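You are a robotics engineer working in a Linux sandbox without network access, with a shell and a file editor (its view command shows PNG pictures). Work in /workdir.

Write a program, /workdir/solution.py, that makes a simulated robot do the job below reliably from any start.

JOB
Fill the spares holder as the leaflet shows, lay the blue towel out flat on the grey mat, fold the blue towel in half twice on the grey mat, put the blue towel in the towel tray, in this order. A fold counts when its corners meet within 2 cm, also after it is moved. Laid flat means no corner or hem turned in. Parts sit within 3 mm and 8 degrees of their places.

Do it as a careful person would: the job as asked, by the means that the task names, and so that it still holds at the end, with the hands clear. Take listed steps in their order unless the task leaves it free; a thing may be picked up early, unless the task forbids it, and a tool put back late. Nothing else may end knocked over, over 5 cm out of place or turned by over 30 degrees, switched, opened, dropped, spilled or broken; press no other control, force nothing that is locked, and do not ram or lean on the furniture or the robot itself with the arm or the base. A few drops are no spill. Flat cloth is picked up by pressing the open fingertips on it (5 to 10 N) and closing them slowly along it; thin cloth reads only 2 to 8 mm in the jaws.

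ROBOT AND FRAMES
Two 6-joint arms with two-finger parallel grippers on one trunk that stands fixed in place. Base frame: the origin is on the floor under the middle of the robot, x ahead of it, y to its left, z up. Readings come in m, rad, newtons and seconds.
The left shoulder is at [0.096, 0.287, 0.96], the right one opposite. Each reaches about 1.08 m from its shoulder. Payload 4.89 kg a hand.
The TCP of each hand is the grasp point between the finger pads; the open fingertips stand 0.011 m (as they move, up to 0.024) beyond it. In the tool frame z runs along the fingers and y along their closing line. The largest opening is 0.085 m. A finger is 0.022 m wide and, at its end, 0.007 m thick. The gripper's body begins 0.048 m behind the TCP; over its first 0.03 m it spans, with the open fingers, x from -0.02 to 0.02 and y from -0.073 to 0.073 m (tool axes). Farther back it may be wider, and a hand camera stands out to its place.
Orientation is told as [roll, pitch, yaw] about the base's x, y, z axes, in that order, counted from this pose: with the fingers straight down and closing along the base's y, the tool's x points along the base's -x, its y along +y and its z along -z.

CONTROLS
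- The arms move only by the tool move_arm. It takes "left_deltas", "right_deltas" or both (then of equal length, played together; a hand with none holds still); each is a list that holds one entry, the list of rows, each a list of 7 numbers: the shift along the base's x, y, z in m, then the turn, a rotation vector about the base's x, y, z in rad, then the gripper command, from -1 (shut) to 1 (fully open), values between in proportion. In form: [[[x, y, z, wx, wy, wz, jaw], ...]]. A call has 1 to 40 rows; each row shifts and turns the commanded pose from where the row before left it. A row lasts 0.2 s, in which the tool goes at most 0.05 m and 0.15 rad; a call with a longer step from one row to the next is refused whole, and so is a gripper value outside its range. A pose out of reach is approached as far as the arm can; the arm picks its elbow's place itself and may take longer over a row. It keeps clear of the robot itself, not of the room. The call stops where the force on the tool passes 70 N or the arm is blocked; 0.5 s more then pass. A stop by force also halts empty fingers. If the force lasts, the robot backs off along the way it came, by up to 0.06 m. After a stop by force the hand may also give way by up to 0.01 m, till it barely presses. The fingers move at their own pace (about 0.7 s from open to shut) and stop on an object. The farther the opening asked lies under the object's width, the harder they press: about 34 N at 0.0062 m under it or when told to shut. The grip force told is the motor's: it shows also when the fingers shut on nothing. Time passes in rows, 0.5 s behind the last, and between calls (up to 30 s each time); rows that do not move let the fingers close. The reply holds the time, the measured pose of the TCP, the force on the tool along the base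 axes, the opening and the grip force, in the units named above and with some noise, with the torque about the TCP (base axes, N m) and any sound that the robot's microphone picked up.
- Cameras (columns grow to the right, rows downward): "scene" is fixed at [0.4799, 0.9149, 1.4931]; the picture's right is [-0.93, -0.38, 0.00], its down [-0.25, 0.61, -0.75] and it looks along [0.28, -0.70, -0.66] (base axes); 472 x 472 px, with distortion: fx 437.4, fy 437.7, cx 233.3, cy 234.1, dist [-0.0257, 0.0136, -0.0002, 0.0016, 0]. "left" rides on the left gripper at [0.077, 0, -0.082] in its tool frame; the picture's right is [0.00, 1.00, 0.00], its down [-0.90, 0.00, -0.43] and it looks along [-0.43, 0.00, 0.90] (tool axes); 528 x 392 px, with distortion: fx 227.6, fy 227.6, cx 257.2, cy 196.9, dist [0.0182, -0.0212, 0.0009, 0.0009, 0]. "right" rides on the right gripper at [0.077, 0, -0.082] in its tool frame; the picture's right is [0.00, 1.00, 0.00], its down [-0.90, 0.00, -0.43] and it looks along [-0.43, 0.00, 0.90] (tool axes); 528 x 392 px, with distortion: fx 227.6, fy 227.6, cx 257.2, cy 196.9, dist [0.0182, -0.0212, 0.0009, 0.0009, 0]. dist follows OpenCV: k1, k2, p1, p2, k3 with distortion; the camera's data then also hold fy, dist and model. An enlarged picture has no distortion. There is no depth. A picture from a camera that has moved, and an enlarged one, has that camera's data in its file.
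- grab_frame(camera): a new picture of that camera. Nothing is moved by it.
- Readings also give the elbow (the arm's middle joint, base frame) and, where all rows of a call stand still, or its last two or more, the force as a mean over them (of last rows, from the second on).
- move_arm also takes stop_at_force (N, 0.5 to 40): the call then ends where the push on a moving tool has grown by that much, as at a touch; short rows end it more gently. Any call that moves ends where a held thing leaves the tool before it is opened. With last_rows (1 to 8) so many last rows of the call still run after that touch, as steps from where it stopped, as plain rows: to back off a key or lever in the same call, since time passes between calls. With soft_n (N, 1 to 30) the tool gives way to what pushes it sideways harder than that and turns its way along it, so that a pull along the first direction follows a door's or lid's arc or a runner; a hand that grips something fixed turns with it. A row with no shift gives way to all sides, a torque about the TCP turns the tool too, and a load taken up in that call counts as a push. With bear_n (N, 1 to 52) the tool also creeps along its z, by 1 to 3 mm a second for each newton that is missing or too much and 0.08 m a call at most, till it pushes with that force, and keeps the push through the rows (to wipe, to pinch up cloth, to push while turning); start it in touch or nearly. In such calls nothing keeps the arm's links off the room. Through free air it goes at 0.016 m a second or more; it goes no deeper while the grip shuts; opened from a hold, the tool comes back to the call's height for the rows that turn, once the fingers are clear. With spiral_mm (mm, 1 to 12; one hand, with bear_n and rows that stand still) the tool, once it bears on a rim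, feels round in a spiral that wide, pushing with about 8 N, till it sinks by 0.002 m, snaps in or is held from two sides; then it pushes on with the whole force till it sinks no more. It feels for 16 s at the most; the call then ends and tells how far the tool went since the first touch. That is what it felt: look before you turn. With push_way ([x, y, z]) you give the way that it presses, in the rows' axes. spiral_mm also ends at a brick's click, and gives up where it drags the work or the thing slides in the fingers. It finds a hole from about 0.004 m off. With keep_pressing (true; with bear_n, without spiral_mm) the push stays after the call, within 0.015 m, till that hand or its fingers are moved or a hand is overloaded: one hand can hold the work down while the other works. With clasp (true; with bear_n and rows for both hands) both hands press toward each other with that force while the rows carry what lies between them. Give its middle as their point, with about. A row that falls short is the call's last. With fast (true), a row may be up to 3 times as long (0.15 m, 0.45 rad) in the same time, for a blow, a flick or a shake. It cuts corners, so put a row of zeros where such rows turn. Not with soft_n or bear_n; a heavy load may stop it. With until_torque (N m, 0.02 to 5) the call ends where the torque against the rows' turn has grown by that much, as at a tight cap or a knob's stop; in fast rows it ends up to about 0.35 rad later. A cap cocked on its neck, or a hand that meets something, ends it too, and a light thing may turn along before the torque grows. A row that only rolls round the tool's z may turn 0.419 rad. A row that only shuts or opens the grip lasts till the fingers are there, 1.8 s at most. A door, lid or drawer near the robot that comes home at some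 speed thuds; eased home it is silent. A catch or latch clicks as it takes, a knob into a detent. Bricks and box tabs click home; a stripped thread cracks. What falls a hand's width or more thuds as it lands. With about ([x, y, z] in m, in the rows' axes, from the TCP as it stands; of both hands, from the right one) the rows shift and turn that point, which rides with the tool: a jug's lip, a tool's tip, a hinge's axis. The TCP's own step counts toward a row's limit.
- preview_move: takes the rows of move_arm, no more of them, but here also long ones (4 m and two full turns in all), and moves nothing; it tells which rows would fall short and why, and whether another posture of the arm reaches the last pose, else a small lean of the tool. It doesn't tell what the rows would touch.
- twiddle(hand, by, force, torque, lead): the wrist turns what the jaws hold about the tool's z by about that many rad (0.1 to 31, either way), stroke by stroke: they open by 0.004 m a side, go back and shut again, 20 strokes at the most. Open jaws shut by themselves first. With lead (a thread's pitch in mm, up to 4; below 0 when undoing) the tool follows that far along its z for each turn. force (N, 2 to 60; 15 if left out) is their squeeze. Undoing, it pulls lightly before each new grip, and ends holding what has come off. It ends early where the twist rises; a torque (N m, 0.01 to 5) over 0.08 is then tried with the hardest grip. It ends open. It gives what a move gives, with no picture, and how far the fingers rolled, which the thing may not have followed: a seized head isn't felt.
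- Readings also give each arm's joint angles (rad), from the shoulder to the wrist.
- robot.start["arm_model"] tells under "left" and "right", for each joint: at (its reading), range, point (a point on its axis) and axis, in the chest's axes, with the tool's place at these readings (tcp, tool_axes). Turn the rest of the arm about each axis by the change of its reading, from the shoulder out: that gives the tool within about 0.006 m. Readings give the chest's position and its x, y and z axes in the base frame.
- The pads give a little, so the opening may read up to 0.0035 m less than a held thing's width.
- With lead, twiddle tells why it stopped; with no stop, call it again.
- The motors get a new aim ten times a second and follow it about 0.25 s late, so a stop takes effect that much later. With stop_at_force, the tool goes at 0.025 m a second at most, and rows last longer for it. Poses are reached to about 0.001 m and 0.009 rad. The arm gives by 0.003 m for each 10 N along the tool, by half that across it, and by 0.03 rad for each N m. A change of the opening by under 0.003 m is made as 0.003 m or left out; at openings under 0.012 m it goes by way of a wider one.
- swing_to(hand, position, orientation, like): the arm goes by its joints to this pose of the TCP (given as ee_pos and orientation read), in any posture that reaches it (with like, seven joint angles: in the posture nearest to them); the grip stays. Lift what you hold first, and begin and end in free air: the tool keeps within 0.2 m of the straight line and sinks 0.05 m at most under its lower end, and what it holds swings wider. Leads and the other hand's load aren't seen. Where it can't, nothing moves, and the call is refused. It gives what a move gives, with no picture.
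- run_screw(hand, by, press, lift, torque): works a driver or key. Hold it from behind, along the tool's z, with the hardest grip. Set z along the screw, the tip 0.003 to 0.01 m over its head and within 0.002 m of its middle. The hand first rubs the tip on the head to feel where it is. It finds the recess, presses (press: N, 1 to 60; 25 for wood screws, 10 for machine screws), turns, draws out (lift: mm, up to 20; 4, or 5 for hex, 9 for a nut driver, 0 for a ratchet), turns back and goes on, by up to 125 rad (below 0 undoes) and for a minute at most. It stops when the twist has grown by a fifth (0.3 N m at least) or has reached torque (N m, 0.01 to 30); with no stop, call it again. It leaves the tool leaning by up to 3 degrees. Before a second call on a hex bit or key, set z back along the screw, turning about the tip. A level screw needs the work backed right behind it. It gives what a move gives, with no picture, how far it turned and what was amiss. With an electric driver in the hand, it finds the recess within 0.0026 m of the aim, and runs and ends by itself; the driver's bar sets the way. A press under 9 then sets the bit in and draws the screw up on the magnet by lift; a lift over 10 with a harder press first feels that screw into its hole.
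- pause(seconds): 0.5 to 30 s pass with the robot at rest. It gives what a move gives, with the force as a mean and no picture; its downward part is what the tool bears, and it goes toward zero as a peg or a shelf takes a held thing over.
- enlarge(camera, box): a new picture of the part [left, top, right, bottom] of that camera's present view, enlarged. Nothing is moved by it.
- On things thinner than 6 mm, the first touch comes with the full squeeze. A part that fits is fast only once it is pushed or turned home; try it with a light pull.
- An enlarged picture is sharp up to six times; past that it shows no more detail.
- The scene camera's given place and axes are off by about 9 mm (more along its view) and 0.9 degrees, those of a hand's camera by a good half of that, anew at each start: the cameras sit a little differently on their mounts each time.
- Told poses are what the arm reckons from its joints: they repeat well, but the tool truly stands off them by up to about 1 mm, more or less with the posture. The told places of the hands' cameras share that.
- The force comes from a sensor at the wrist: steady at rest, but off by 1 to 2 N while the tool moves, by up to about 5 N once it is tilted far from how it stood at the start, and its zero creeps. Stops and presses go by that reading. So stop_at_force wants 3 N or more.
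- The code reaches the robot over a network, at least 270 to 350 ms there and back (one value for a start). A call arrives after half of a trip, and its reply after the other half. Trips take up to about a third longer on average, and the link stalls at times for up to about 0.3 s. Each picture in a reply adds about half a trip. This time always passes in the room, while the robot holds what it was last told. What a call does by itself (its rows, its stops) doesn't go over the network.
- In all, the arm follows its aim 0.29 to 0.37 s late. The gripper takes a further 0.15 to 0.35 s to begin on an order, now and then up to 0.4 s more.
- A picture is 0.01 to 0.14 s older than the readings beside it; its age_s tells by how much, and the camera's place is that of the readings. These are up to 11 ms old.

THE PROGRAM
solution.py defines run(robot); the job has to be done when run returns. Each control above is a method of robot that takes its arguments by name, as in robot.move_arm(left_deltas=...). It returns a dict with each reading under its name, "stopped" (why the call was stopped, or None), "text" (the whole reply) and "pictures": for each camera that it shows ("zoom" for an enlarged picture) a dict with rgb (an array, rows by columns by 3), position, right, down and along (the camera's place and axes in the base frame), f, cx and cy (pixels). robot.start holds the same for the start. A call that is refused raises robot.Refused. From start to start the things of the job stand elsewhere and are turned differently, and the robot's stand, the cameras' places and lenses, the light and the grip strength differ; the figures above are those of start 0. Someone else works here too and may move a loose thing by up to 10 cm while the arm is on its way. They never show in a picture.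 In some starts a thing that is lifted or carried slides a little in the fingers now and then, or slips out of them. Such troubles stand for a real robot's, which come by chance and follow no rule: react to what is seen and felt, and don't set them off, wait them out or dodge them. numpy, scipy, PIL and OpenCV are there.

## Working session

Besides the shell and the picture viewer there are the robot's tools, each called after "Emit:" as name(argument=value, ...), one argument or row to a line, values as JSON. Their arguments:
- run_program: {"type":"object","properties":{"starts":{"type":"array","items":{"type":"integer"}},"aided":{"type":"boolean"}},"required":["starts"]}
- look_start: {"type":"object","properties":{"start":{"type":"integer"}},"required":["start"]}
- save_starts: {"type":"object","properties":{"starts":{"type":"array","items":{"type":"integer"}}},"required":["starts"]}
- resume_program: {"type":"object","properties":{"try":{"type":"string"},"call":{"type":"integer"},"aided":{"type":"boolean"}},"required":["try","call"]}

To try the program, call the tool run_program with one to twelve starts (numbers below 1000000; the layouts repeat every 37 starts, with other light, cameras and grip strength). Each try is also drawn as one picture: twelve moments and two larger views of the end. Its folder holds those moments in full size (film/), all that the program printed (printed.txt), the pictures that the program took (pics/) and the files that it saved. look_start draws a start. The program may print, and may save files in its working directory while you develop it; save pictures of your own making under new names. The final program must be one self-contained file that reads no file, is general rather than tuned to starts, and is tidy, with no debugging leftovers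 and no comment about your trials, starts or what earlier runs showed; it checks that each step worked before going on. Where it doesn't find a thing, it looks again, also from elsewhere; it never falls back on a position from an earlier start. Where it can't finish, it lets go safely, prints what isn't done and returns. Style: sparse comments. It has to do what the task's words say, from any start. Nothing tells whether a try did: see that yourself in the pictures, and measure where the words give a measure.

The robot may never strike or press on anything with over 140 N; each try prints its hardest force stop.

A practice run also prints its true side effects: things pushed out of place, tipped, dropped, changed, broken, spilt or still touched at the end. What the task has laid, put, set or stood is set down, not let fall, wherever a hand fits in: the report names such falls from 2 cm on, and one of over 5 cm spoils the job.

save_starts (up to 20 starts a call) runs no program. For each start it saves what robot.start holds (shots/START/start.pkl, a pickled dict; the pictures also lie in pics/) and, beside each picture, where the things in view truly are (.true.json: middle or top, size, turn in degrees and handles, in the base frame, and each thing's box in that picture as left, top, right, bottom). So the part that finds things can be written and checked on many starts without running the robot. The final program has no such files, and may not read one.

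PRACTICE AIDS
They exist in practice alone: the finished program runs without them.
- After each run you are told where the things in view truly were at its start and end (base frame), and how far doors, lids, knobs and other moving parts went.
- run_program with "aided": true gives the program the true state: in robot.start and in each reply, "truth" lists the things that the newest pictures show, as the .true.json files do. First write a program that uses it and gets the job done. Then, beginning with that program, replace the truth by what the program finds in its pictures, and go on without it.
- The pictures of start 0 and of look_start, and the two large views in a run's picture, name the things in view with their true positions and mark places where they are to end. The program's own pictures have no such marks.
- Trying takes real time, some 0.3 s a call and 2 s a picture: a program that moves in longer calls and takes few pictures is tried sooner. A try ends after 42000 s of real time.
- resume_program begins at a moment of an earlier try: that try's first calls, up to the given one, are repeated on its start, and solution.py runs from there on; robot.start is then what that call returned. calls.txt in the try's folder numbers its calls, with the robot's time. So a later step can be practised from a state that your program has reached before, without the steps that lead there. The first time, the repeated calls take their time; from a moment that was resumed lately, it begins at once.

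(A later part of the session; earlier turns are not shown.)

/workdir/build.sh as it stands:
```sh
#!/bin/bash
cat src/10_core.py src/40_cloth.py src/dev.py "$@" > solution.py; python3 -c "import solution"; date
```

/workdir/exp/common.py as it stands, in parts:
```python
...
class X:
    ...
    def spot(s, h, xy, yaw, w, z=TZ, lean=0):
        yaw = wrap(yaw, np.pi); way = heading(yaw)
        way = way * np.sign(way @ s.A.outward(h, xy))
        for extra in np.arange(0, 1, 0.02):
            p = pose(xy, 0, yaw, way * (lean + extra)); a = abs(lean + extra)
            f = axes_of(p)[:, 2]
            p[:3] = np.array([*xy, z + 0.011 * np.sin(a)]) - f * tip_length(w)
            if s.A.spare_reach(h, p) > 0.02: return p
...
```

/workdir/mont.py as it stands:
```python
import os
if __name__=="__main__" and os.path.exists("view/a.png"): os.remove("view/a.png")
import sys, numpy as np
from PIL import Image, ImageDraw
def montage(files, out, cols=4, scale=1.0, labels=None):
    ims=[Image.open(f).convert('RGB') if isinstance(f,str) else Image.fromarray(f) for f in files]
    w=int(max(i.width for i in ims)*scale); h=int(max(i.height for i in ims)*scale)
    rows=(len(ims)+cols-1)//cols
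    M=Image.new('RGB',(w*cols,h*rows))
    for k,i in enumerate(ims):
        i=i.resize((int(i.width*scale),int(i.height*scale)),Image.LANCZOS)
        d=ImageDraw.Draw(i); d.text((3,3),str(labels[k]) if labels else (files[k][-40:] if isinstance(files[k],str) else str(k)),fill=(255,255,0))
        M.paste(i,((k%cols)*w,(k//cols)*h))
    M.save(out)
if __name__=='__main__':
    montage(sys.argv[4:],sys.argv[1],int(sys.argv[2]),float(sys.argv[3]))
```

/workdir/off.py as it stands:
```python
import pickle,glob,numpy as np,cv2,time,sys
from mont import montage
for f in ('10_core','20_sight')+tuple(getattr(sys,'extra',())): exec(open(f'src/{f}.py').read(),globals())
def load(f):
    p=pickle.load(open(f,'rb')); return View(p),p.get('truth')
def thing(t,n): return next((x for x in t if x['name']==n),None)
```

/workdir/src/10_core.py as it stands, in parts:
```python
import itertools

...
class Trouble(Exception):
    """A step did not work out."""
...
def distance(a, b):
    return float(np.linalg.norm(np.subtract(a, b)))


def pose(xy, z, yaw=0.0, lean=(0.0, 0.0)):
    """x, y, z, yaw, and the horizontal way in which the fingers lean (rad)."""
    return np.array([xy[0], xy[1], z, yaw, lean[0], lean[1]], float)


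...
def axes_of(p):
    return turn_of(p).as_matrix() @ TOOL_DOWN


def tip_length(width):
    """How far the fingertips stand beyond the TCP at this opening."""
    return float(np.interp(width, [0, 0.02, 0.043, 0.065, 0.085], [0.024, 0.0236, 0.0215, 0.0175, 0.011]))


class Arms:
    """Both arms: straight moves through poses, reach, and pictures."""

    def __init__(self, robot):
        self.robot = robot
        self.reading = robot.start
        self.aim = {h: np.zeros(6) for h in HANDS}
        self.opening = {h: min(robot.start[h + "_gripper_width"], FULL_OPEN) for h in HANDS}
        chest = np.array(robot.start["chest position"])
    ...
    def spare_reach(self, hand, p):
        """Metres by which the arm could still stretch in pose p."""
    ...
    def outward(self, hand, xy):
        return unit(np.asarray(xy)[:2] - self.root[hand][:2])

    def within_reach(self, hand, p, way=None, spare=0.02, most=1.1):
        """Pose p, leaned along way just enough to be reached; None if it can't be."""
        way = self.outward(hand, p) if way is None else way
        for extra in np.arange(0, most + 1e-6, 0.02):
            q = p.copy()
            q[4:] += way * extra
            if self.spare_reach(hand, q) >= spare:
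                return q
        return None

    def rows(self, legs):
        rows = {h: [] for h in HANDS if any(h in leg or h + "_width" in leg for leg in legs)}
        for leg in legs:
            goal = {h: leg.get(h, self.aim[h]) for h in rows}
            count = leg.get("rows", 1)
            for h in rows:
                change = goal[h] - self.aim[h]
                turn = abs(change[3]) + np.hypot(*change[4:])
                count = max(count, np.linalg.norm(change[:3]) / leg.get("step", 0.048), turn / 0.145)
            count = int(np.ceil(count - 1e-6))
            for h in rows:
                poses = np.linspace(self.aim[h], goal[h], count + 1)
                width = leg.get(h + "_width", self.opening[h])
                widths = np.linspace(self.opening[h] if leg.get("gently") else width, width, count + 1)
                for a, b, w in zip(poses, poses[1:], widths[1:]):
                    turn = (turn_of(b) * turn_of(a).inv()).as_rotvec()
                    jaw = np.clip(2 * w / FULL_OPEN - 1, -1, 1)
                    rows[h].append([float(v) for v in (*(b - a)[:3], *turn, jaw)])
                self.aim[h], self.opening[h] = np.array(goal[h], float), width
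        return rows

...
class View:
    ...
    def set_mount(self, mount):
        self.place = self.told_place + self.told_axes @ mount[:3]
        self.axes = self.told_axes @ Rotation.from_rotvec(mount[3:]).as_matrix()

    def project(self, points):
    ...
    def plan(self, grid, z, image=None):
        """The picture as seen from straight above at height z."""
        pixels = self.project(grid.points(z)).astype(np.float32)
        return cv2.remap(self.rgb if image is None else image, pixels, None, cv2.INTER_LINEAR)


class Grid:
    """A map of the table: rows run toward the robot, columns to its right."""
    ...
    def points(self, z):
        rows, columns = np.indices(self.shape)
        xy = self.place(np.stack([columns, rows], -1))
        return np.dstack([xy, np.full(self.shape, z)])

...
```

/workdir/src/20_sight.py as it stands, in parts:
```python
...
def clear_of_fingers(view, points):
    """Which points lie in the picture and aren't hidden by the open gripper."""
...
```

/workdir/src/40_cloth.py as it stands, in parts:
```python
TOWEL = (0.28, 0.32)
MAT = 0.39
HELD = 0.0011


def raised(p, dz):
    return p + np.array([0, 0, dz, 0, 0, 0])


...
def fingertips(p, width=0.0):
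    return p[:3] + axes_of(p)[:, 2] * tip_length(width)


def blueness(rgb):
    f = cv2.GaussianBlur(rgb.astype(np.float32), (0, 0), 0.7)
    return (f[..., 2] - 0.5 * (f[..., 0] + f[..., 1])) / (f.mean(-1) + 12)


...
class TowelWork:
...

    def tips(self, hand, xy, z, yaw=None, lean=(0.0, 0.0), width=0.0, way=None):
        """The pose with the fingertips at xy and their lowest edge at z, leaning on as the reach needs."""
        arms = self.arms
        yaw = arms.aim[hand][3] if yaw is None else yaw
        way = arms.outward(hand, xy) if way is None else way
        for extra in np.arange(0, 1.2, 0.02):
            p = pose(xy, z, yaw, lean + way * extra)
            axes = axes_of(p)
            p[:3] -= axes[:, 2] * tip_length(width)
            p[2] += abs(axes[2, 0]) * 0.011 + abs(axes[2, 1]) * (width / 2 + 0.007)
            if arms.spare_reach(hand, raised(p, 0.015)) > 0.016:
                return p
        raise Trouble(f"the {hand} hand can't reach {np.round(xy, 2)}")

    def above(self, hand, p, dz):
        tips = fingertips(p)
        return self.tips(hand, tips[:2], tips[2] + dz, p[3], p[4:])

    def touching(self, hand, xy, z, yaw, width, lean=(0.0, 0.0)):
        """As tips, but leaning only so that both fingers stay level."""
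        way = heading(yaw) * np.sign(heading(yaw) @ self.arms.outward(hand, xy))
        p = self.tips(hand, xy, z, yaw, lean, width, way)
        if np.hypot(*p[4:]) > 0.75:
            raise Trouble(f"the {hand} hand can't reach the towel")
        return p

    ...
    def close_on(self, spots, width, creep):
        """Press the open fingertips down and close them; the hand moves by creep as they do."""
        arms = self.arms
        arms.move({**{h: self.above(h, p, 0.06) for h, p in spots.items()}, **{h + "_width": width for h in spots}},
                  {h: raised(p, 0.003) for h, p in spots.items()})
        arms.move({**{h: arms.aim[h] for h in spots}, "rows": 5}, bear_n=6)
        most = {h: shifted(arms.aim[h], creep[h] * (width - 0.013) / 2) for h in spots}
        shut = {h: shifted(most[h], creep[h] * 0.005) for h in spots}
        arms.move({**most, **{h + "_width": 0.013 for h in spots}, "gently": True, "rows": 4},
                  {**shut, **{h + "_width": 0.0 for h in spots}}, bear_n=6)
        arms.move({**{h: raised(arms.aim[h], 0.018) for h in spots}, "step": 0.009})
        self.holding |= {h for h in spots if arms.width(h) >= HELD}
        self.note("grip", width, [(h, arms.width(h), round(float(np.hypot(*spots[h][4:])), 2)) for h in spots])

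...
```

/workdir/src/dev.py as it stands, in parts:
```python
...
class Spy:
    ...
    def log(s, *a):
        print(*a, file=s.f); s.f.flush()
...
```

View /workdir/view/a.png

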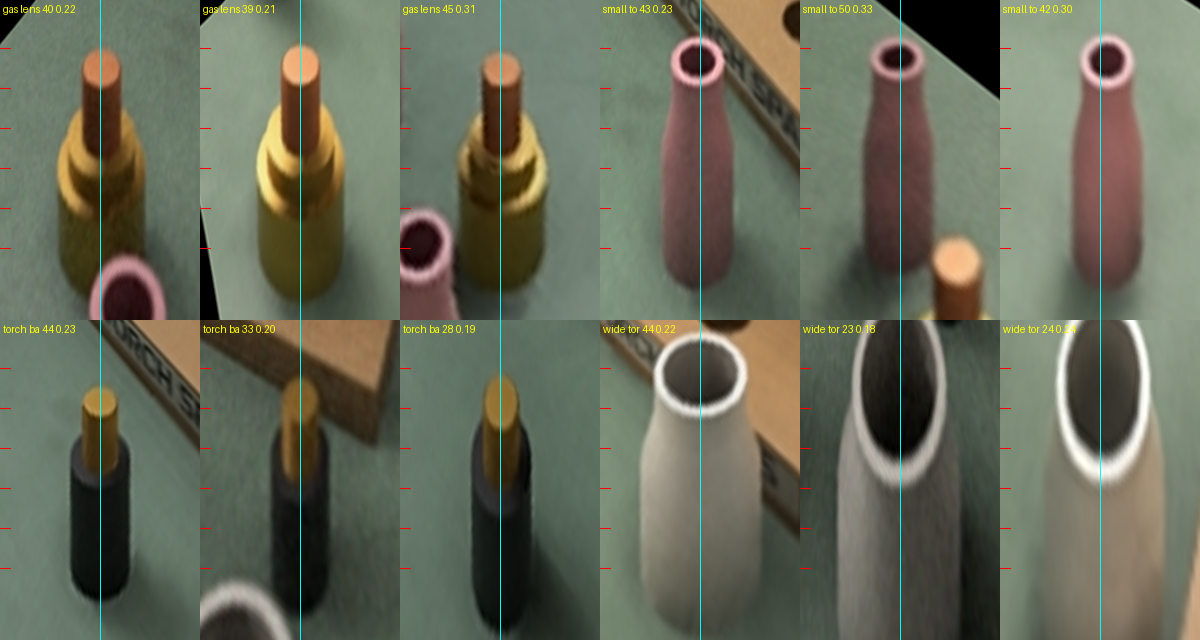

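```bash
cd /workdir && cat > t_col.py <<'E'
from off import *
M=pickle.load(open('view/mounts.pkl','rb'))
S={}
def add(k,v): S.setdefault(k,[]).append(v)
for s in (1,9,10,11,12,13,14,15):
    white=None
    for n in (2,5,11,14,17,18,23):
        v,tr=load(glob.glob(f'runs/017_start{s}/p{n:03d}*.pkl')[0]); v.set_mount(M[s]['left'])
        if n==2: mat=np.array(thing(tr,'grey mat')['top'][:2])
        g=Grid(mat,0.18,0.004); c=clear_of_fingers(v,g.points(0.744))
        w=np.median(v.plan(g,0.744)[c],0)
        if white is None: white=w; print(s,w,end=' ')
        else: print(np.round(w.mean()),end=' ')
        f=cv2.GaussianBlur(v.rgb.astype(np.float32),(0,0),0.6)/white
        def smp(k,p):
            p=np.array(p)
            if clear_of_fingers(v,p):
                u=np.int32(np.round(v.project(p))); r,g_,b=f[u[1],u[0]]+0.03; add(k,[np.log(r/g_),np.log(b/g_),np.log((r+g_+b)/3)])
        for t in tr:
            if 'foot_top_z' in t and t['size'][0]<0.04:
                c=np.array(t['centre'][:2])
                for z in (0.005,0.015,0.025,0.035): smp(t['name']+f' {z}',[*c,0.74+z])
                smp(t['name']+' top',[*c,0.74+t['size'][2]])
                for d in ((0.03,0.03),(-0.02,0),(0,-0.025)): smp('table',[*(c+d),0.74])
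        for d in np.random.rand(10): smp('wood',[*(mat+[0.05+0.01*(d*97%1-.5),0.25+d*0.17]),0.7585]); smp('mat',[*(mat+[d*91%1*0.3-0.15,d*0.18]),0.744])
    print()
for k in sorted(S): print(f'{k:24s}',len(S[k]),*[np.round(np.percentile(np.array(S[k])[:,i],[8,50,92]),2) for i in range(3)])
E
python3 t_col.py
```

```text
1 [145. 144. 142.] 156.0 145.0 144.0 149.0 112.0 131.0 
9 [119. 121. 121.] 117.0 126.0 117.0 116.0 108.0 96.0 
10 [112. 110. 109.] 103.0 112.0 116.0 101.0 89.0 89.0 
11 [116. 117. 117.] 123.0 108.0 116.0 122.0 96.0 100.0 
12 [119. 121. 121.] 132.0 124.0 119.0 131.0 106.0 112.0 
13 [118. 116. 115.] 121.0 112.0 114.0 122.0 92.0 95.0 
14 [133. 132. 129.] 153.0 135.0 136.0 142.0 111.0 128.0 
15 [120. 121. 120.] 133.0 118.0 118.0 114.0 105.0 104.0 
gas lens 0.005           134 [0.16 0.27 0.4 ] [-1.45 -0.96 -0.65] [-1.08 -0.68 -0.19]
gas lens 0.015           132 [0.25 0.31 0.52] [-1.18 -0.79 -0.57] [-1.02 -0.53 -0.13]
gas lens 0.025           133 [0.44 0.53 0.62] [-1.08 -0.63 -0.4 ] [-1.07 -0.73 -0.11]
gas lens 0.035           131 [0.4 0.5 0.6] [-0.64 -0.49 -0.38] [-0.92 -0.38  0.2 ]
gas lens top             129 [0.17 0.43 0.5 ] [-0.48 -0.42 -0.27] [-0.32  0.08  0.51]
mat                      398 [-0.01  0.    0.01] [-0.01 -0.    0.01] [-0.16  0.04  0.15]
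small torch cup 0.005    151 [0.29 0.35 0.39] [-0.07 -0.02  0.04] [-0.7  -0.38 -0.  ]
small torch cup 0.015    149 [0.31 0.37 0.41] [-0.06 -0.02  0.05] [-0.59 -0.31  0.03]
small torch cup 0.025    146 [0.31 0.38 0.42] [-0.06 -0.    0.04] [-0.57 -0.23  0.15]
small torch cup 0.035    143 [0.29 0.39 0.59] [-0.05  0.02  0.06] [-1.57 -0.22  0.2 ]
small torch cup top      138 [0.5  0.69 0.95] [-0.02  0.06  0.14] [-1.77 -1.28 -0.78]
table                    1374 [-0.16 -0.14 -0.04] [-0.17 -0.15 -0.11] [-0.47 -0.12  0.08]
torch back cap 0.005     87 [-0.19 -0.1   0.12] [-0.26 -0.17 -0.08] [-1.93 -1.64 -0.88]
torch back cap 0.015     85 [-0.13  0.03  0.24] [-0.63 -0.17 -0.08] [-1.77 -1.28 -0.66]
torch back cap 0.025     82 [0.2  0.27 0.32] [-0.99 -0.67 -0.43] [-1.01 -0.69 -0.14]
torch back cap 0.035     79 [0.17 0.25 0.31] [-0.93 -0.72 -0.57] [-0.76 -0.18  0.29]
torch back cap top       77 [0.1  0.23 0.28] [-0.79 -0.7  -0.44] [-0.24  0.02  0.48]
wide torch cup 0.005     88 [-0.05  0.01  0.04] [-0.21 -0.12 -0.06] [-1.92 -0.21  0.31]
wide torch cup 0.015     84 [-0.09  0.01  0.05] [-0.22 -0.12 -0.05] [-2.42 -0.17  0.35]
wide torch cup 0.025     82 [-0.12  0.01  0.05] [-0.26 -0.09 -0.04] [-2.53 -0.12  0.39]
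wide torch cup 0.035     80 [-0.12  0.02  0.07] [-0.24 -0.14 -0.05] [-2.49 -1.32  0.24]
wide torch cup top       80 [-0.09  0.04  0.08] [-0.28 -0.13 -0.07] [-2.53 -1.08 -0.53]
wood                     427 [0.21 0.27 0.29] [-0.39 -0.36 -0.25] [-0.25 -0.04  0.09]
```

```bash
cd /workdir && python3 - <<'E'
import json,glob,numpy as np
P=[];mind=[];L=[]
for s in range(37):
    T={}
    for f in glob.glob(f'shots/{s}/pics/*.true.json'):
        j=json.load(open(f)); j=j if isinstance(j,list) else j.get('things',j)
        for t in j: T[(t['name'],tuple(t.get('centre',t.get('top'))))]=t
    mat=[t for t in T.values() if t['name']=='grey mat'][0]['top'][:2]
    ps=np.array([t['centre'][:2] for t in T.values() if t['name'] in('small torch cup','gas lens','wide torch cup','torch back cap')])
    D=np.linalg.norm(ps[:,None]-ps,axis=-1)+np.eye(len(ps)); mind.append((round(D.min(),3),len(ps)))
    P+= [(*(p-mat),np.hypot(p[0]-0.06,p[1]-0.42),s) for p in ps]
    L+=[(s,np.round(np.array(t['centre'][:2])-mat,2).tolist(),t.get('yaw'),t.get('size')) for t in T.values() if 'leaflet' in t['name']][:1]
P=np.array(P); print(sorted(mind)); print(P.min(0),P.max(0)); print(np.round(P[P[:,0]>0.0],3).tolist()); print(L[:12])
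E
```

```text
[(np.float64(0.039), 10), (np.float64(0.039), 10), (np.float64(0.039), 10), (np.float64(0.04), 10), (np.float64(0.041), 10), (np.float64(0.041), 10), (np.float64(0.042), 10), (np.float64(0.042), 10), (np.float64(0.042), 10), (np.float64(0.043), 10), (np.float64(0.044), 10), (np.float64(0.044), 10), (np.float64(0.044), 10), (np.float64(0.044), 10), (np.float64(0.044), 10), (np.float64(0.044), 10), (np.float64(0.044), 10), (np.float64(0.044), 10), (np.float64(0.045), 10), (np.float64(0.045), 10), (np.float64(0.045), 10), (np.float64(0.045), 10), (np.float64(0.045), 10), (np.float64(0.046), 10), (np.float64(0.047), 10), (np.float64(0.047), 10), (np.float64(0.048), 10), (np.float64(0.048), 10), (np.float64(0.049), 10), (np.float64(0.049), 10), (np.float64(0.05), 10), (np.float64(0.05), 10), (np.float64(0.051), 10), (np.float64(0.053), 10), (np.float64(0.054), 10), (np.float64(0.058), 10), (np.float64(0.06), 10)]
[-0.215       0.206       0.55204438  0.        ] [ 0.148       0.563       0.95907508 36.        ]
[[0.049, 0.546, 0.82, 4.0], [0.059, 0.519, 0.833, 5.0], [0.089, 0.486, 0.858, 6.0], [0.007, 0.212, 0.784, 6.0], [0.13, 0.441, 0.891, 7.0], [0.016, 0.515, 0.783, 8.0], [0.03, 0.206, 0.819, 8.0], [0.037, 0.496, 0.802, 10.0], [0.095, 0.502, 0.86, 11.0], [0.03, 0.465, 0.843, 12.0], [0.148, 0.458, 0.959, 13.0], [0.101, 0.515, 0.874, 15.0], [0.013, 0.514, 0.787, 17.0], [0.142, 0.452, 0.907, 19.0], [0.006, 0.536, 0.825, 21.0], [0.023, 0.516, 0.79, 22.0], [0.092, 0.51, 0.858, 23.0], [0.104, 0.508, 0.869, 24.0], [0.008, 0.563, 0.782, 27.0], [0.034, 0.208, 0.901, 28.0], [0.086, 0.51, 0.908, 31.0], [0.047, 0.508, 0.878, 32.0], [0.012, 0.503, 0.777, 33.0], [0.085, 0.481, 0.896, 34.0], [0.006, 0.525, 0.774, 35.0], [0.009, 0.511, 0.775, 36.0]]
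[]
```

```bash
cd /workdir && python3 - <<'E'
import re
c=open('src/10_core.py').read(); w=open('src/40_cloth.py').read()
# move pose helpers and tips/above into core
helpers=w[w.index('def raised'):w.index('def blueness')]
w=w.replace(helpers,'').replace('MAT = 0.39\n','')
c=c.replace('class Arms:',helpers+'class Arms:')
a=c.index('    def within_reach'); b=c.index('    def rows(')
c=c[:a]+'''    def tips(self, hand, xy, z, yaw=None, lean=(0.0, 0.0), width=0.0, way=None):
        """The pose with the fingertips at xy and their lowest edge at z, leaning on as the reach needs."""
        yaw = self.aim[hand][3] if yaw is None else yaw
        way = self.outward(hand, xy) if way is None else way
        for extra in np.arange(0, 1.2, 0.02):
            p = tip_pose(xy, z, yaw, lean + way * extra, width)
            if self.spare_reach(hand, raised(p, 0.015)) > 0.016:
                return p
        raise Trouble(f"the {hand} hand can't reach {np.round(xy, 2)}")

    def above(self, hand, p, dz):
        tips = fingertips(p)
        return self.tips(hand, tips[:2], tips[2] + dz, p[3], p[4:])

'''+c[b:]
c=c.replace('class Arms:','''def tip_pose(xy, z, yaw, lean, width):
    """The pose with the fingertips at xy and their lowest edge at z."""
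    p = pose(xy, z, yaw, lean)
    axes = axes_of(p)
    p[:3] -= axes[:, 2] * tip_length(width)
    p[2] += abs(axes[2, 0]) * 0.011 + abs(axes[2, 1]) * (width / 2 + 0.007)
    return p


class Arms:''')
a=w.index('    def tips(self'); b=w.index('    def touching')
w=w[:a]+w[b:]
w=w.replace('self.tips(','self.arms.tips(').replace('self.above(','self.arms.above(')
open('src/10_core.py','w').write(c); open('src/40_cloth.py','w').write(w)
E
cat > src/30_parts.py <<'E'


UP = np.array([0.0, 0.0, 1.0])

# log(red / green), log(blue / green) and log(brightness), all against the grey mat: means, then spreads
MATERIALS = {
    "table": ((-0.14, -0.15, -0.15), (0.045, 0.05, 0.4)),
    "mat": ((0.0, 0.0, -0.1), (0.03, 0.03, 0.35)),
    "wood": ((0.27, -0.35, -0.2), (0.06, 0.08, 0.5)),
    "brass": ((0.26, -0.85, -0.4), (0.1, 0.22, 0.6)),
    "copper": ((0.5, -0.5, -0.2), (0.09, 0.14, 0.6)),
    "pink": ((0.38, -0.01, -0.3), (0.13, 0.08, 0.7)),
    "white": ((0.02, -0.11, 0.05), (0.045, 0.05, 0.5)),
    "black": ((-0.03, -0.14, -1.7), (0.13, 0.14, 0.4)),
}

# steps: (radius, from, to, material) up the axis; grip: (height of the fingertips, width there)
Kind = namedtuple("Kind", "name steps top bore grip")
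WIDE_CUP = Kind("wide cup", ((0.015, 0, 0.027, "white"), (0.0115, 0.04, 0.048, "white")), "white", 0.009, (0.018, 0.03))
GAS_LENS = Kind("gas lens", ((0.011, 0, 0.02, "brass"), (0.0047, 0.027, 0.0445, "copper")), "copper", 0, (0.029, 0.0095))
SMALL_CUP = Kind("small cup", ((0.009, 0, 0.027, "pink"), (0.0065, 0.038, 0.047, "pink")), "pink", 0.0042, (0.018, 0.018))
BACK_CAP = Kind("back cap", ((0.0075, 0, 0.028, "black"), (0.004, 0.028, 0.042, "brass")), "brass", 0, (0.018, 0.015))

# the leaflet's plan, in its order: the part, and its hole from the holder's middle (back, left)
LEAFLET = [(kind, np.array([back, left])) for kind, back, lefts in (
    (WIDE_CUP, 0.024, (0.0884, 0.0402)), (GAS_LENS, 0.024, (-0.0047, -0.0465, -0.0884)),
    (SMALL_CUP, -0.024, (0.0884, 0.0443, 0.0004)), (BACK_CAP, -0.024, (-0.0445, -0.0884))) for left in lefts]
HOLDER = np.array([0.096, 0.23])
HOLDER_HEIGHT = 0.0185
HOLE_DEPTH = 0.013

Part = namedtuple("Part", "kind foot axis score")


def ring(count, first=0.0, last=2 * np.pi):
    angles = first + (last - first) * (np.arange(count) + 0.5) / count
    return np.stack([np.cos(angles), np.sin(angles)], -1)


def sample(image, pixels):
    found = cv2.remap(image, pixels.reshape(-1, pixels.shape[-2], 2).astype(np.float32), None, cv2.INTER_LINEAR)
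    return found.reshape(*pixels.shape[:-1], *image.shape[2:])


class Sight:
    """A view sorted into materials, in which parts and holes can be found."""

    def __init__(self, view, grey):
        self.view = view
        colour = cv2.GaussianBlur(view.rgb.astype(np.float32), (0, 0), 0.6) / np.float32(grey) + 0.03
        self.tone = np.log(colour + 0.12)
        r, g, b = np.moveaxis(colour, -1, 0)
        values = np.log(np.dstack([r / g, b / g, (r + g + b) / 3]))
        odds = {name: np.exp(-0.5 * (((values - mean) / spread) ** 2).sum(-1)) for name, (mean, spread) in MATERIALS.items()}
        total = sum(odds.values()) + 0.003
        self.maps = {name: (odd / total).astype(np.float32) for name, odd in odds.items()}
        self.maps["ground"] = self.maps["table"] + self.maps["mat"] + self.maps["wood"]
        self.maps["dark"] = np.clip(-1.6 * values[..., 2] - 0.4, 0, 1).astype(np.float32)

    def frame(self, feet, axis):
        """Across the axis: the ways toward the camera and sideways."""
        side = np.cross(axis, self.view.place - feet)
        side /= np.linalg.norm(side, axis=-1, keepdims=True)
        return np.stack([np.cross(side, axis), side, np.broadcast_to(axis, side.shape)], -2)

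    def likeness(self, kind, feet, axis, lowest=0.0):
        """How much the picture looks like this part at each of the feet, and how much of it is in view."""
        groups = []
        for radius, low, high, material in kind.steps:
            heights = np.linspace(max(low, lowest) + 0.002, high - 0.002, 3)
            groups.append((material, 1.0, [(*xy, z) for xy in radius * ring(3, -1.3, 1.3) for z in heights]))
        if axis[2] > 0.5:
            groups.append((kind.top, 1.0, [(*xy, high) for xy in ring(8) * (radius + kind.bore) / 2]))
            if kind.bore:
                groups.append(("dark", 0.7, [(*xy, high) for xy in ring(4) * kind.bore / 2]))
        radius, _, high, _ = kind.steps[0]
        groups.append(("ground", 1.0, [(*xy, lowest + 0.002) for xy in ring(6, -2, 2) * (radius + 0.004)]))
        frames, score, seen = self.frame(feet, axis), 0, 0
        for material, weight, spots in groups:
            points = feet[:, None] + np.array(spots) @ frames
            clear = clear_of_fingers(self.view, points) * weight
            score += (sample(self.maps[material], self.view.project(points)) * clear).mean(1)
            seen += clear.mean(1)
        total = sum(weight for _, weight, _ in groups)
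        return score / total, seen / total

    def contrast(self, points, normals, shifts):
        """The strength of the edges along an outline, for each shift of it."""
        depth = np.linalg.norm(points.mean(0) - self.view.place)
        normals = normals * max(0.0004, 0.9 * depth / self.view.matrix[0, 0])
        pixels = [self.view.project(points + shifts[:, None] + sign * normals) for sign in (1, -1)]
        inside = np.all((pixels[0] > 2) & (pixels[0] < np.array(self.tone.shape[1::-1]) - 3), (0, 2))
        step = np.linalg.norm(sample(self.tone, pixels[0]) - sample(self.tone, pixels[1]), axis=-1)
        return np.tanh(step[:, inside] / 0.7).mean(1) if inside.any() else np.zeros(len(shifts))

    def best_shift(self, points, normals, reach, ways=np.eye(3)[:2]):
        shift = np.zeros(3)
        for half, cell in ((reach, 0.0004), (0.0005, 0.0001)):
            steps = np.arange(-half, half + cell / 2, cell)
            shifts = shift + np.stack(np.meshgrid(*[steps] * len(ways)), -1).reshape(-1, len(ways)) @ ways
            strength = self.contrast(points, normals, shifts)
            shift = shifts[np.argmax(strength)]
        return shift, strength.max()

    def outline(self, kind, foot, axis=UP, top=True, below=1.0):
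        """Points on a part's visible edges, with their outward normals."""
        spots = []
        for radius, low, high, _ in kind.steps:
            heights = np.arange(low + 0.001, min(high, below), 0.002)
            spots += [(0, s * radius, z, 0, s, 0) for z in heights for s in (1, -1)]
        if top:
            spots += [(*(way * r), high, *way, 0) for r in (radius, kind.bore) if r for way in ring(32)]
        spots += [(*(way * kind.steps[0][0]), 0, *way, 0) for way in ring(20, -1.3, 1.3)]
        spots, frame = np.array(spots), self.frame(foot, axis)
        return foot + spots[:, :3] @ frame, spots[:, 3:] @ frame


def find_parts(sights, kind, grid, z, axes=(UP,)):
    """Places on the grid where the sights agree on a part of this kind, the best first."""
    radius, _, high, material = kind.steps[0]
    found = []
    for axis in axes:
        feet = grid.points(z + radius * (1 - axis[2])).reshape(-1, 3)
        middles = (feet + axis * high / 2)[:, None]
        hint = np.max([sample(s.maps[material], s.view.project(middles + radius * s.frame(feet, axis)[:, :1]).reshape(*grid.shape, 2))
                       for s in sights], 0)
        feet = feet[hint.ravel() > 0.3][:30000]
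        if len(feet):
            scores, seen = np.sum([s.likeness(kind, feet, axis) for s in sights], 0)
            scores = scores / np.maximum(seen, 0.9)
            found += [Part(kind, foot, axis, score) for foot, score in zip(feet, scores) if score > 0.5]
    return apart(found)


def middle_of(part):
    return part.foot + part.axis * 0.02


def apart(parts):
    """The best of those parts that claim the same spot."""
    kept = []
    for part in sorted(parts, key=lambda p: -p.score):
        if all(distance(middle_of(part)[:2], middle_of(k)[:2]) > 0.004 + part.kind.steps[0][0] + 0.8 * k.kind.steps[0][0] for k in kept):
            kept.append(part)
    return kept
E
sed -i 's/^import itertools$/import itertools\nfrom collections import namedtuple/' src/10_core.py
cat > t_det.py <<'E'
import sys; sys.extra=('30_parts',)
from off import *
M=pickle.load(open('view/mounts.pkl','rb'))
K={'wide torch cup':WIDE_CUP,'gas lens':GAS_LENS,'small torch cup':SMALL_CUP,'torch back cap':BACK_CAP}
E={}
for s in (1,9,10,11,12,13,14,15):
    S={}
    for n in (2,5,8,11,14,17,18,23):
        v,tr=load(glob.glob(f'runs/017_start{s}/p{n:03d}*.pkl')[0]); v.set_mount(M[s]['left'])
        if n==2:
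            mat=np.array(thing(tr,'grey mat')['top'][:2]); T=[t for t in tr if t['name'] in K]
            g=Grid(mat,0.18,0.004); grey=np.median(v.plan(g,0.744)[clear_of_fingers(v,g.points(0.744))],0)
        S[n]=Sight(v,grey)
    t0=time.time(); g=Grid(mat+[-0.02,0.38],np.array([0.22,0.26]),0.002)
    P=apart([p for k in K.values() for p in find_parts([S[5],S[17],S[23]],k,g,0.74)])
    good=[];bad=[]
    for p in P:
        d=[distance(p.foot[:2],t['centre'][:2]) for t in T if K[t['name']] is p.kind]
        (good if min(d)<0.005 else bad).append((p.kind.name[0],round(float(p.score),2))+(() if min(d)<0.005 else tuple(np.round(p.foot[:2]-mat,2).tolist())))
    print(s,len(good),'min',min(good,key=lambda g:g[1]),'bad',bad,round(time.time()-t0,1))
    for t in T:
        k=K[t['name']]; foot=np.r_[t['centre'][:2],0.74]
        for n in (8,11,14,18):
            if clear_of_fingers(S[n].view,foot+[0,0,0.06]) and clear_of_fingers(S[n].view,foot) and distance(foot,S[n].view.place)<0.42:
                sh,st=S[n].best_shift(*S[n].outline(k,foot),0.003); f=S[n].frame(foot,UP)
                E.setdefault(k.name,[]).append([sh@f[0]*1000,sh@f[1]*1000,st])
for k,e in E.items(): print(k,len(e),np.round(np.median(e,0),2),np.round(np.percentile(np.abs(e-np.median(e,0)),[68,95],axis=0),2).tolist())
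E
python3 t_det.py
```

```text
1 9 min ('g', 0.64) bad [('b', 0.74, -0.14, 0.48), ('w', 0.7, 0.19, 0.41), ('w', 0.7, 0.2, 0.28), ('w', 0.7, 0.19, 0.36), ('w', 0.68, 0.2, 0.32), ('w', 0.68, 0.19, 0.19), ('w', 0.65, 0.2, 0.14), ('w', 0.62, -0.24, 0.39), ('w', 0.61, -0.23, 0.31), ('w', 0.61, -0.23, 0.18), ('w', 0.61, -0.24, 0.24), ('w', 0.61, 0.17, 0.39), ('w', 0.61, -0.23, 0.55), ('w', 0.6, -0.23, 0.43), ('w', 0.6, -0.23, 0.51), ('w', 0.6, -0.24, 0.35), ('w', 0.59, -0.23, 0.12), ('w', 0.59, 0.19, 0.48), ('w', 0.59, -0.23, 0.46), ('w', 0.58, 0.2, 0.44), ('w', 0.57, -0.22, 0.59), ('w', 0.57, -0.24, 0.27), ('w', 0.57, 0.2, 0.22), ('w', 0.55, 0.02, 0.61), ('w', 0.51, -0.01, 0.59)] 0.8
9 9 min ('g', 0.63) bad [('b', 0.76, -0.13, 0.54), ('w', 0.7, 0.17, 0.38), ('w', 0.66, 0.19, 0.29), ('w', 0.64, 0.2, 0.19), ('w', 0.61, 0.2, 0.16), ('w', 0.59, -0.24, 0.4), ('w', 0.59, -0.23, 0.35), ('w', 0.58, -0.23, 0.31), ('w', 0.57, 0.15, 0.36), ('w', 0.57, -0.24, 0.44), ('w', 0.56, -0.24, 0.25), ('w', 0.56, -0.23, 0.55), ('w', 0.55, -0.23, 0.49), ('w', 0.55, 0.18, 0.35), ('w', 0.54, -0.23, 0.19), ('w', 0.53, 0.19, 0.12), ('w', 0.52, -0.22, 0.14), ('w', 0.52, 0.2, 0.22), ('w', 0.51, -0.23, 0.59), ('w', 0.51, 0.17, 0.2), ('w', 0.5, 0.2, 0.4)] 0.7
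10 10 min ('g', 0.64) bad [('w', 0.64, -0.24, 0.35), ('w', 0.63, -0.23, 0.31), ('w', 0.62, -0.24, 0.43), ('w', 0.59, 0.2, 0.18), ('w', 0.59, 0.19, 0.13), ('w', 0.59, -0.24, 0.4), ('w', 0.59, -0.23, 0.53), ('w', 0.58, -0.24, 0.26), ('w', 0.57, 0.03, 0.6), ('w', 0.57, -0.24, 0.49), ('w', 0.57, -0.22, 0.59), ('w', 0.56, 0.19, 0.37), ('w', 0.55, -0.23, 0.13), ('w', 0.54, -0.24, 0.21), ('w', 0.51, -0.23, 0.18)] 0.7
11 10 min ('g', 0.6) bad [('w', 0.71, 0.19, 0.34), ('w', 0.71, 0.15, 0.47), ('w', 0.71, 0.18, 0.37), ('w', 0.7, 0.2, 0.3), ('w', 0.63, 0.2, 0.19), ('w', 0.63, 0.15, 0.39), ('w', 0.63, -0.24, 0.4), ('w', 0.62, -0.23, 0.31), ('w', 0.62, -0.24, 0.23), ('w', 0.62, -0.23, 0.55), ('w', 0.62, -0.24, 0.37), ('w', 0.62, 0.12, 0.45), ('w', 0.61, -0.23, 0.18), ('w', 0.6, -0.24, 0.46), ('w', 0.6, -0.24, 0.27), ('w', 0.58, -0.23, 0.13), ('w', 0.58, -0.23, 0.51), ('w', 0.57, 0.16, 0.44), ('w', 0.55, -0.23, 0.58), ('w', 0.54, -0.23, 0.43)] 0.8
12 10 min ('g', 0.69) bad [('w', 0.65, 0.2, 0.15), ('w', 0.65, -0.24, 0.4), ('w', 0.65, 0.2, 0.19), ('w', 0.64, 0.2, 0.12), ('w', 0.64, -0.23, 0.31), ('w', 0.63, -0.24, 0.23), ('w', 0.63, -0.24, 0.46), ('w', 0.63, -0.23, 0.55), ('w', 0.62, -0.24, 0.26), ('w', 0.62, -0.23, 0.18), ('w', 0.62, -0.24, 0.36), ('w', 0.61, -0.24, 0.5), ('w', 0.61, -0.23, 0.59), ('w', 0.6, -0.23, 0.15), ('w', 0.55, -0.23, 0.43)] 0.7
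13 10 min ('g', 0.57) bad [('w', 0.64, -0.24, 0.4), ('w', 0.64, -0.24, 0.37), ('w', 0.61, -0.24, 0.44), ('w', 0.61, -0.24, 0.32), ('w', 0.61, 0.2, 0.18), ('w', 0.6, 0.2, 0.15), ('b', 0.6, 0.13, 0.45), ('w', 0.59, -0.24, 0.53), ('w', 0.59, -0.24, 0.25), ('w', 0.57, -0.24, 0.48), ('w', 0.57, -0.24, 0.22), ('w', 0.56, -0.24, 0.28), ('w', 0.56, -0.22, 0.57), ('w', 0.55, -0.23, 0.18), ('w', 0.53, -0.23, 0.15), ('w', 0.51, -0.22, 0.12)] 0.7
14 9 min ('g', 0.71) bad [('b', 0.7, -0.14, 0.46), ('w', 0.65, -0.24, 0.31), ('w', 0.64, -0.24, 0.36), ('w', 0.64, -0.24, 0.23), ('w', 0.63, -0.24, 0.19), ('w', 0.63, -0.24, 0.43), ('w', 0.62, -0.24, 0.26), ('w', 0.61, -0.24, 0.4), ('w', 0.61, 0.2, 0.14), ('w', 0.6, 0.2, 0.38), ('w', 0.59, -0.24, 0.48), ('w', 0.59, -0.23, 0.55), ('w', 0.59, -0.22, 0.59), ('w', 0.58, 0.2, 0.17), ('w', 0.58, -0.23, 0.16), ('w', 0.56, -0.24, 0.52)] 0.7
15 10 min ('g', 0.62) bad [('w', 0.71, 0.19, 0.38), ('w', 0.71, 0.19, 0.43), ('w', 0.69, 0.19, 0.32), ('w', 0.68, 0.2, 0.17), ('w', 0.68, 0.19, 0.47), ('w', 0.68, 0.19, 0.2), ('w', 0.67, -0.24, 0.43), ('w', 0.67, -0.24, 0.39), ('w', 0.67, -0.24, 0.31), ('w', 0.67, -0.24, 0.26), ('w', 0.66, 0.2, 0.23), ('w', 0.66, -0.23, 0.53), ('w', 0.66, -0.24, 0.23), ('w', 0.65, -0.24, 0.47), ('w', 0.65, -0.24, 0.19), ('w', 0.64, -0.22, 0.59), ('w', 0.62, -0.24, 0.5), ('w', 0.62, -0.24, 0.35), ('w', 0.62, -0.24, 0.16), ('w', 0.62, -0.23, 0.12), ('w', 0.62, 0.2, 0.28), ('w', 0.58, 0.16, 0.36)] 0.8
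wide cup 30 [-0.14 -0.03  0.7 ] [[0.54, 0.71, 0.06], [1.29, 1.07, 0.12]]
gas lens 48 [-0.51 -0.24  0.58] [[0.72, 0.68, 0.1], [1.51, 1.21, 0.18]]
small cup 54 [-0.23 -0.22  0.64] [[0.68, 0.64, 0.06], [1.21, 1.14, 0.1]]
back cap 28 [-0.22 -0.05  0.73] [[0.43, 0.34, 0.08], [1.18, 1.0, 0.14]]
```

```bash
cd /workdir && cat > t_det2.py <<'E'
import sys; sys.extra=('30_parts',)
from off import *
M=pickle.load(open('view/mounts.pkl','rb'))
C=dict(table=(0,90,0),mat=(90,90,140),wood=(120,70,30),brass=(255,255,0),copper=(255,90,0),pink=(255,100,255),white=(255,255,255),black=(0,0,255))
ims=[]
for s in (1,13):
    v,tr=load(glob.glob(f'runs/017_start{s}/p002*.pkl')[0]);mat=np.array(thing(tr,'grey mat')['top'][:2])
    g=Grid(mat,0.18,0.004); grey=np.median(v.plan(g,0.744)[clear_of_fingers(v,g.points(0.744))],0)
    v,tr=load(glob.glob(f'runs/017_start{s}/p018*.pkl')[0]); S=Sight(v,grey)
    ims+=[v.rgb[::-1,::-1].copy(),np.uint8(sum(S.maps[k][...,None]*np.array(c) for k,c in C.items()))[::-1,::-1].copy()]
montage(ims,'view/a.png',2,1.2)
E
python3 t_det2.py
```

```text
(no output)
```

View /workdir/view/a.png

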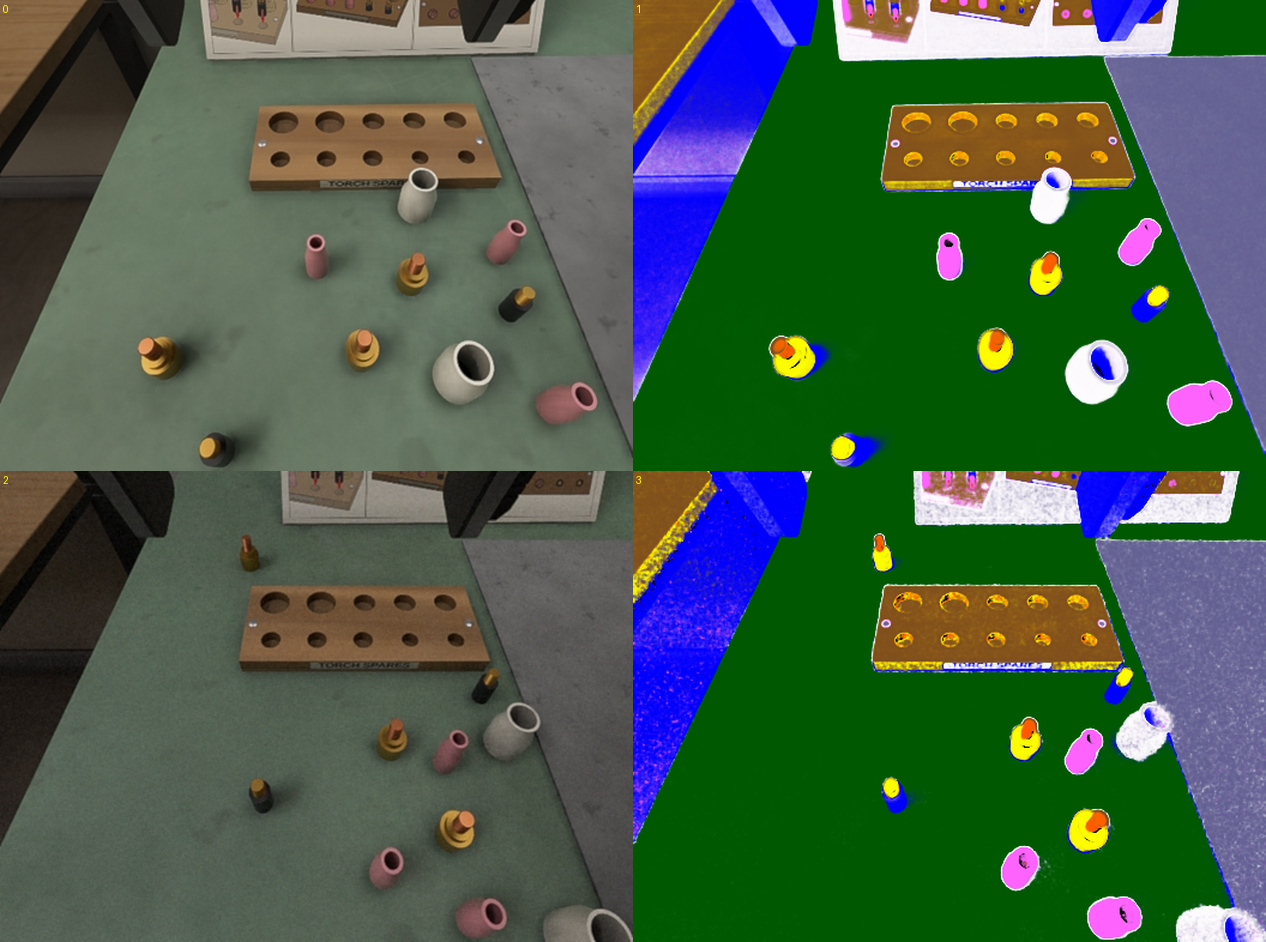

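```bash
cd /workdir && python3 - <<'E'
s=open('src/30_parts.py').read()
s=s.replace('''    "mat": ((0.0''','''    "shade": ((-0.14, -0.16, -0.8), (0.05, 0.06, 0.3)),
    "mat": ((0.0''')
s=s.replace('''self.maps["ground"] = self.maps["table"] + self.maps["mat"] + self.maps["wood"]''','''self.maps["ground"] = sum(self.maps[name] for name in ("table", "shade", "mat", "wood"))''')
s=s.replace('"black": ((-0.03, -0.14, -1.7), (0.13, 0.14, 0.4))','"black": ((-0.03, -0.14, -1.75), (0.13, 0.14, 0.35))')
s=s.replace('"copper": ((0.5, -0.5, -0.2), (0.09, 0.14, 0.6))','"copper": ((0.48, -0.48, -0.1), (0.1, 0.14, 0.6))')
a=s.index('    def likeness'); b=s.index('    def contrast')
s=s[:a]+'''    def likeness(self, kind, feet, axis, lowest=0.0):
        """For each cue to such a part at each of the feet: how much of it shows, and how much is in view."""
        cues = []
        for radius, low, high, material in kind.steps:
            heights = np.linspace(max(low, lowest) + 0.002, high - 0.002, 3)
            cues.append((material, [(*xy, z) for xy in radius * ring(3, -1.3, 1.3) for z in heights]))
        if axis[2] > 0.5:
            cues.append((kind.top, [(*xy, high) for xy in ring(8) * (radius + kind.bore) / 2]))
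            if kind.bore:
                cues.append(("dark", [(*xy, high) for xy in ring(4) * kind.bore / 2]))
        cues.append(("ground", [(*xy, lowest + 0.002) for xy in ring(6, -2, 2) * (kind.steps[0][0] + 0.004)]))
        frames, shown = self.frame(feet, axis), []
        for material, spots in cues:
            points = feet[:, None] + np.array(spots) @ frames
            clear = clear_of_fingers(self.view, points)
            shown.append(((sample(self.maps[material], self.view.project(points)) * clear).mean(1), clear.mean(1)))
        return np.array(shown)

'''+s[b:]
s=s.replace('''            scores, seen = np.sum([s.likeness(kind, feet, axis) for s in sights], 0)
            scores = scores / np.maximum(seen, 0.9)
''','''            scores = agreement(sights, kind, feet, axis)
''')
s=s.replace('def find_parts(','''def agreement(sights, kind, feet, axis, lowest=0.0):
    shown = np.sum([s.likeness(kind, feet, axis, lowest) for s in sights], 0)
    cues = shown[:, 0] / np.maximum(shown[:, 1], 0.9)
    return (cues.mean(0) + cues.min(0)) / 2


def find_parts(''').replace('if score > 0.5]','if score > 0.4]')
open('src/30_parts.py','w').write(s)
E
python3 t_det.py | cut -c1-330
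```

```text
1 10 min ('g', 0.52) bad [('w', 0.5, -0.23, 0.18), ('w', 0.49, 0.04, 0.6), ('w', 0.46, -0.23, 0.31), ('w', 0.46, -0.24, 0.23), ('w', 0.46, -0.15, 0.6), ('s', 0.44, -0.11, 0.61), ('w', 0.44, -0.21, 0.6), ('s', 0.43, -0.09, 0.6), ('w', 0.42, -0.23, 0.41), ('w', 0.41, 0.0, 0.61), ('w', 0.41, -0.23, 0.35)] 0.7
9 10 min ('g', 0.55) bad [('w', 0.51, -0.23, 0.22), ('w', 0.51, -0.23, 0.19), ('w', 0.5, -0.23, 0.31), ('w', 0.5, -0.23, 0.14), ('w', 0.46, -0.23, 0.36), ('w', 0.46, -0.24, 0.4), ('w', 0.45, -0.24, 0.25), ('w', 0.44, -0.23, 0.46), ('w', 0.43, -0.22, 0.59)] 0.7
10 10 min ('b', 0.54) bad [('w', 0.57, -0.23, 0.31), ('w', 0.56, 0.03, 0.61), ('w', 0.52, -0.24, 0.35), ('w', 0.52, -0.23, 0.13), ('w', 0.52, -0.22, 0.59), ('w', 0.51, -0.23, 0.22), ('w', 0.51, -0.24, 0.25), ('w', 0.51, -0.23, 0.19), ('w', 0.5, -0.24, 0.42), ('w', 0.47, -0.24, 0.47), ('w', 0.47, -0.24, 0.53), ('w', 0.44, -0.23, 
11 10 min ('g', 0.55) bad [('w', 0.54, -0.23, 0.13), ('w', 0.53, -0.23, 0.22), ('w', 0.52, -0.23, 0.18), ('w', 0.5, -0.23, 0.31), ('w', 0.43, -0.24, 0.4), ('w', 0.42, -0.24, 0.27), ('w', 0.42, -0.24, 0.34), ('w', 0.41, -0.22, 0.58), ('w', 0.41, -0.24, 0.46)] 0.7
12 10 min ('b', 0.53) bad [('w', 0.53, -0.23, 0.14), ('w', 0.51, -0.23, 0.18), ('w', 0.51, -0.23, 0.23), ('w', 0.49, -0.23, 0.31), ('w', 0.47, -0.21, 0.6), ('w', 0.42, -0.23, 0.35), ('w', 0.41, -0.15, 0.61), ('w', 0.41, 0.02, 0.61), ('w', 0.41, -0.24, 0.39), ('w', 0.4, -0.24, 0.26), ('w', 0.4, -0.24, 0.46)] 0.7
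13 10 min ('g', 0.5) bad [('w', 0.52, -0.23, 0.19), ('w', 0.5, -0.23, 0.31), ('w', 0.5, -0.24, 0.41), ('w', 0.5, -0.23, 0.13), ('w', 0.49, -0.23, 0.23), ('s', 0.47, -0.13, 0.61), ('w', 0.46, -0.24, 0.45), ('w', 0.46, -0.23, 0.36), ('w', 0.45, -0.24, 0.53), ('s', 0.44, -0.16, 0.6), ('s', 0.44, 0.03, 0.61), ('w', 0.44, -0.22, 0.59
14 10 min ('b', 0.46) bad [('w', 0.53, -0.23, 0.15), ('w', 0.52, -0.24, 0.19), ('w', 0.47, -0.23, 0.22), ('w', 0.45, -0.23, 0.31), ('s', 0.43, 0.04, 0.6), ('s', 0.42, -0.15, 0.61)] 0.7
15 10 min ('g', 0.53) bad [('w', 0.55, -0.23, 0.18), ('w', 0.54, -0.23, 0.12), ('w', 0.52, -0.23, 0.31), ('w', 0.51, -0.23, 0.22), ('w', 0.47, -0.21, 0.59), ('w', 0.43, -0.24, 0.25), ('w', 0.43, -0.15, 0.61), ('w', 0.43, 0.2, 0.34), ('w', 0.43, -0.24, 0.34), ('w', 0.42, -0.24, 0.42), ('w', 0.41, -0.24, 0.47), ('w', 0.4, -0.23, 0
wide cup 30 [-0.14 -0.03  0.7 ] [[0.54, 0.71, 0.06], [1.29, 1.07, 0.12]]
gas lens 48 [-0.51 -0.24  0.58] [[0.72, 0.68, 0.1], [1.51, 1.21, 0.18]]
small cup 54 [-0.23 -0.22  0.64] [[0.68, 0.64, 0.06], [1.21, 1.14, 0.1]]
back cap 28 [-0.22 -0.05  0.73] [[0.43, 0.34, 0.08], [1.18, 1.0, 0.14]]
```

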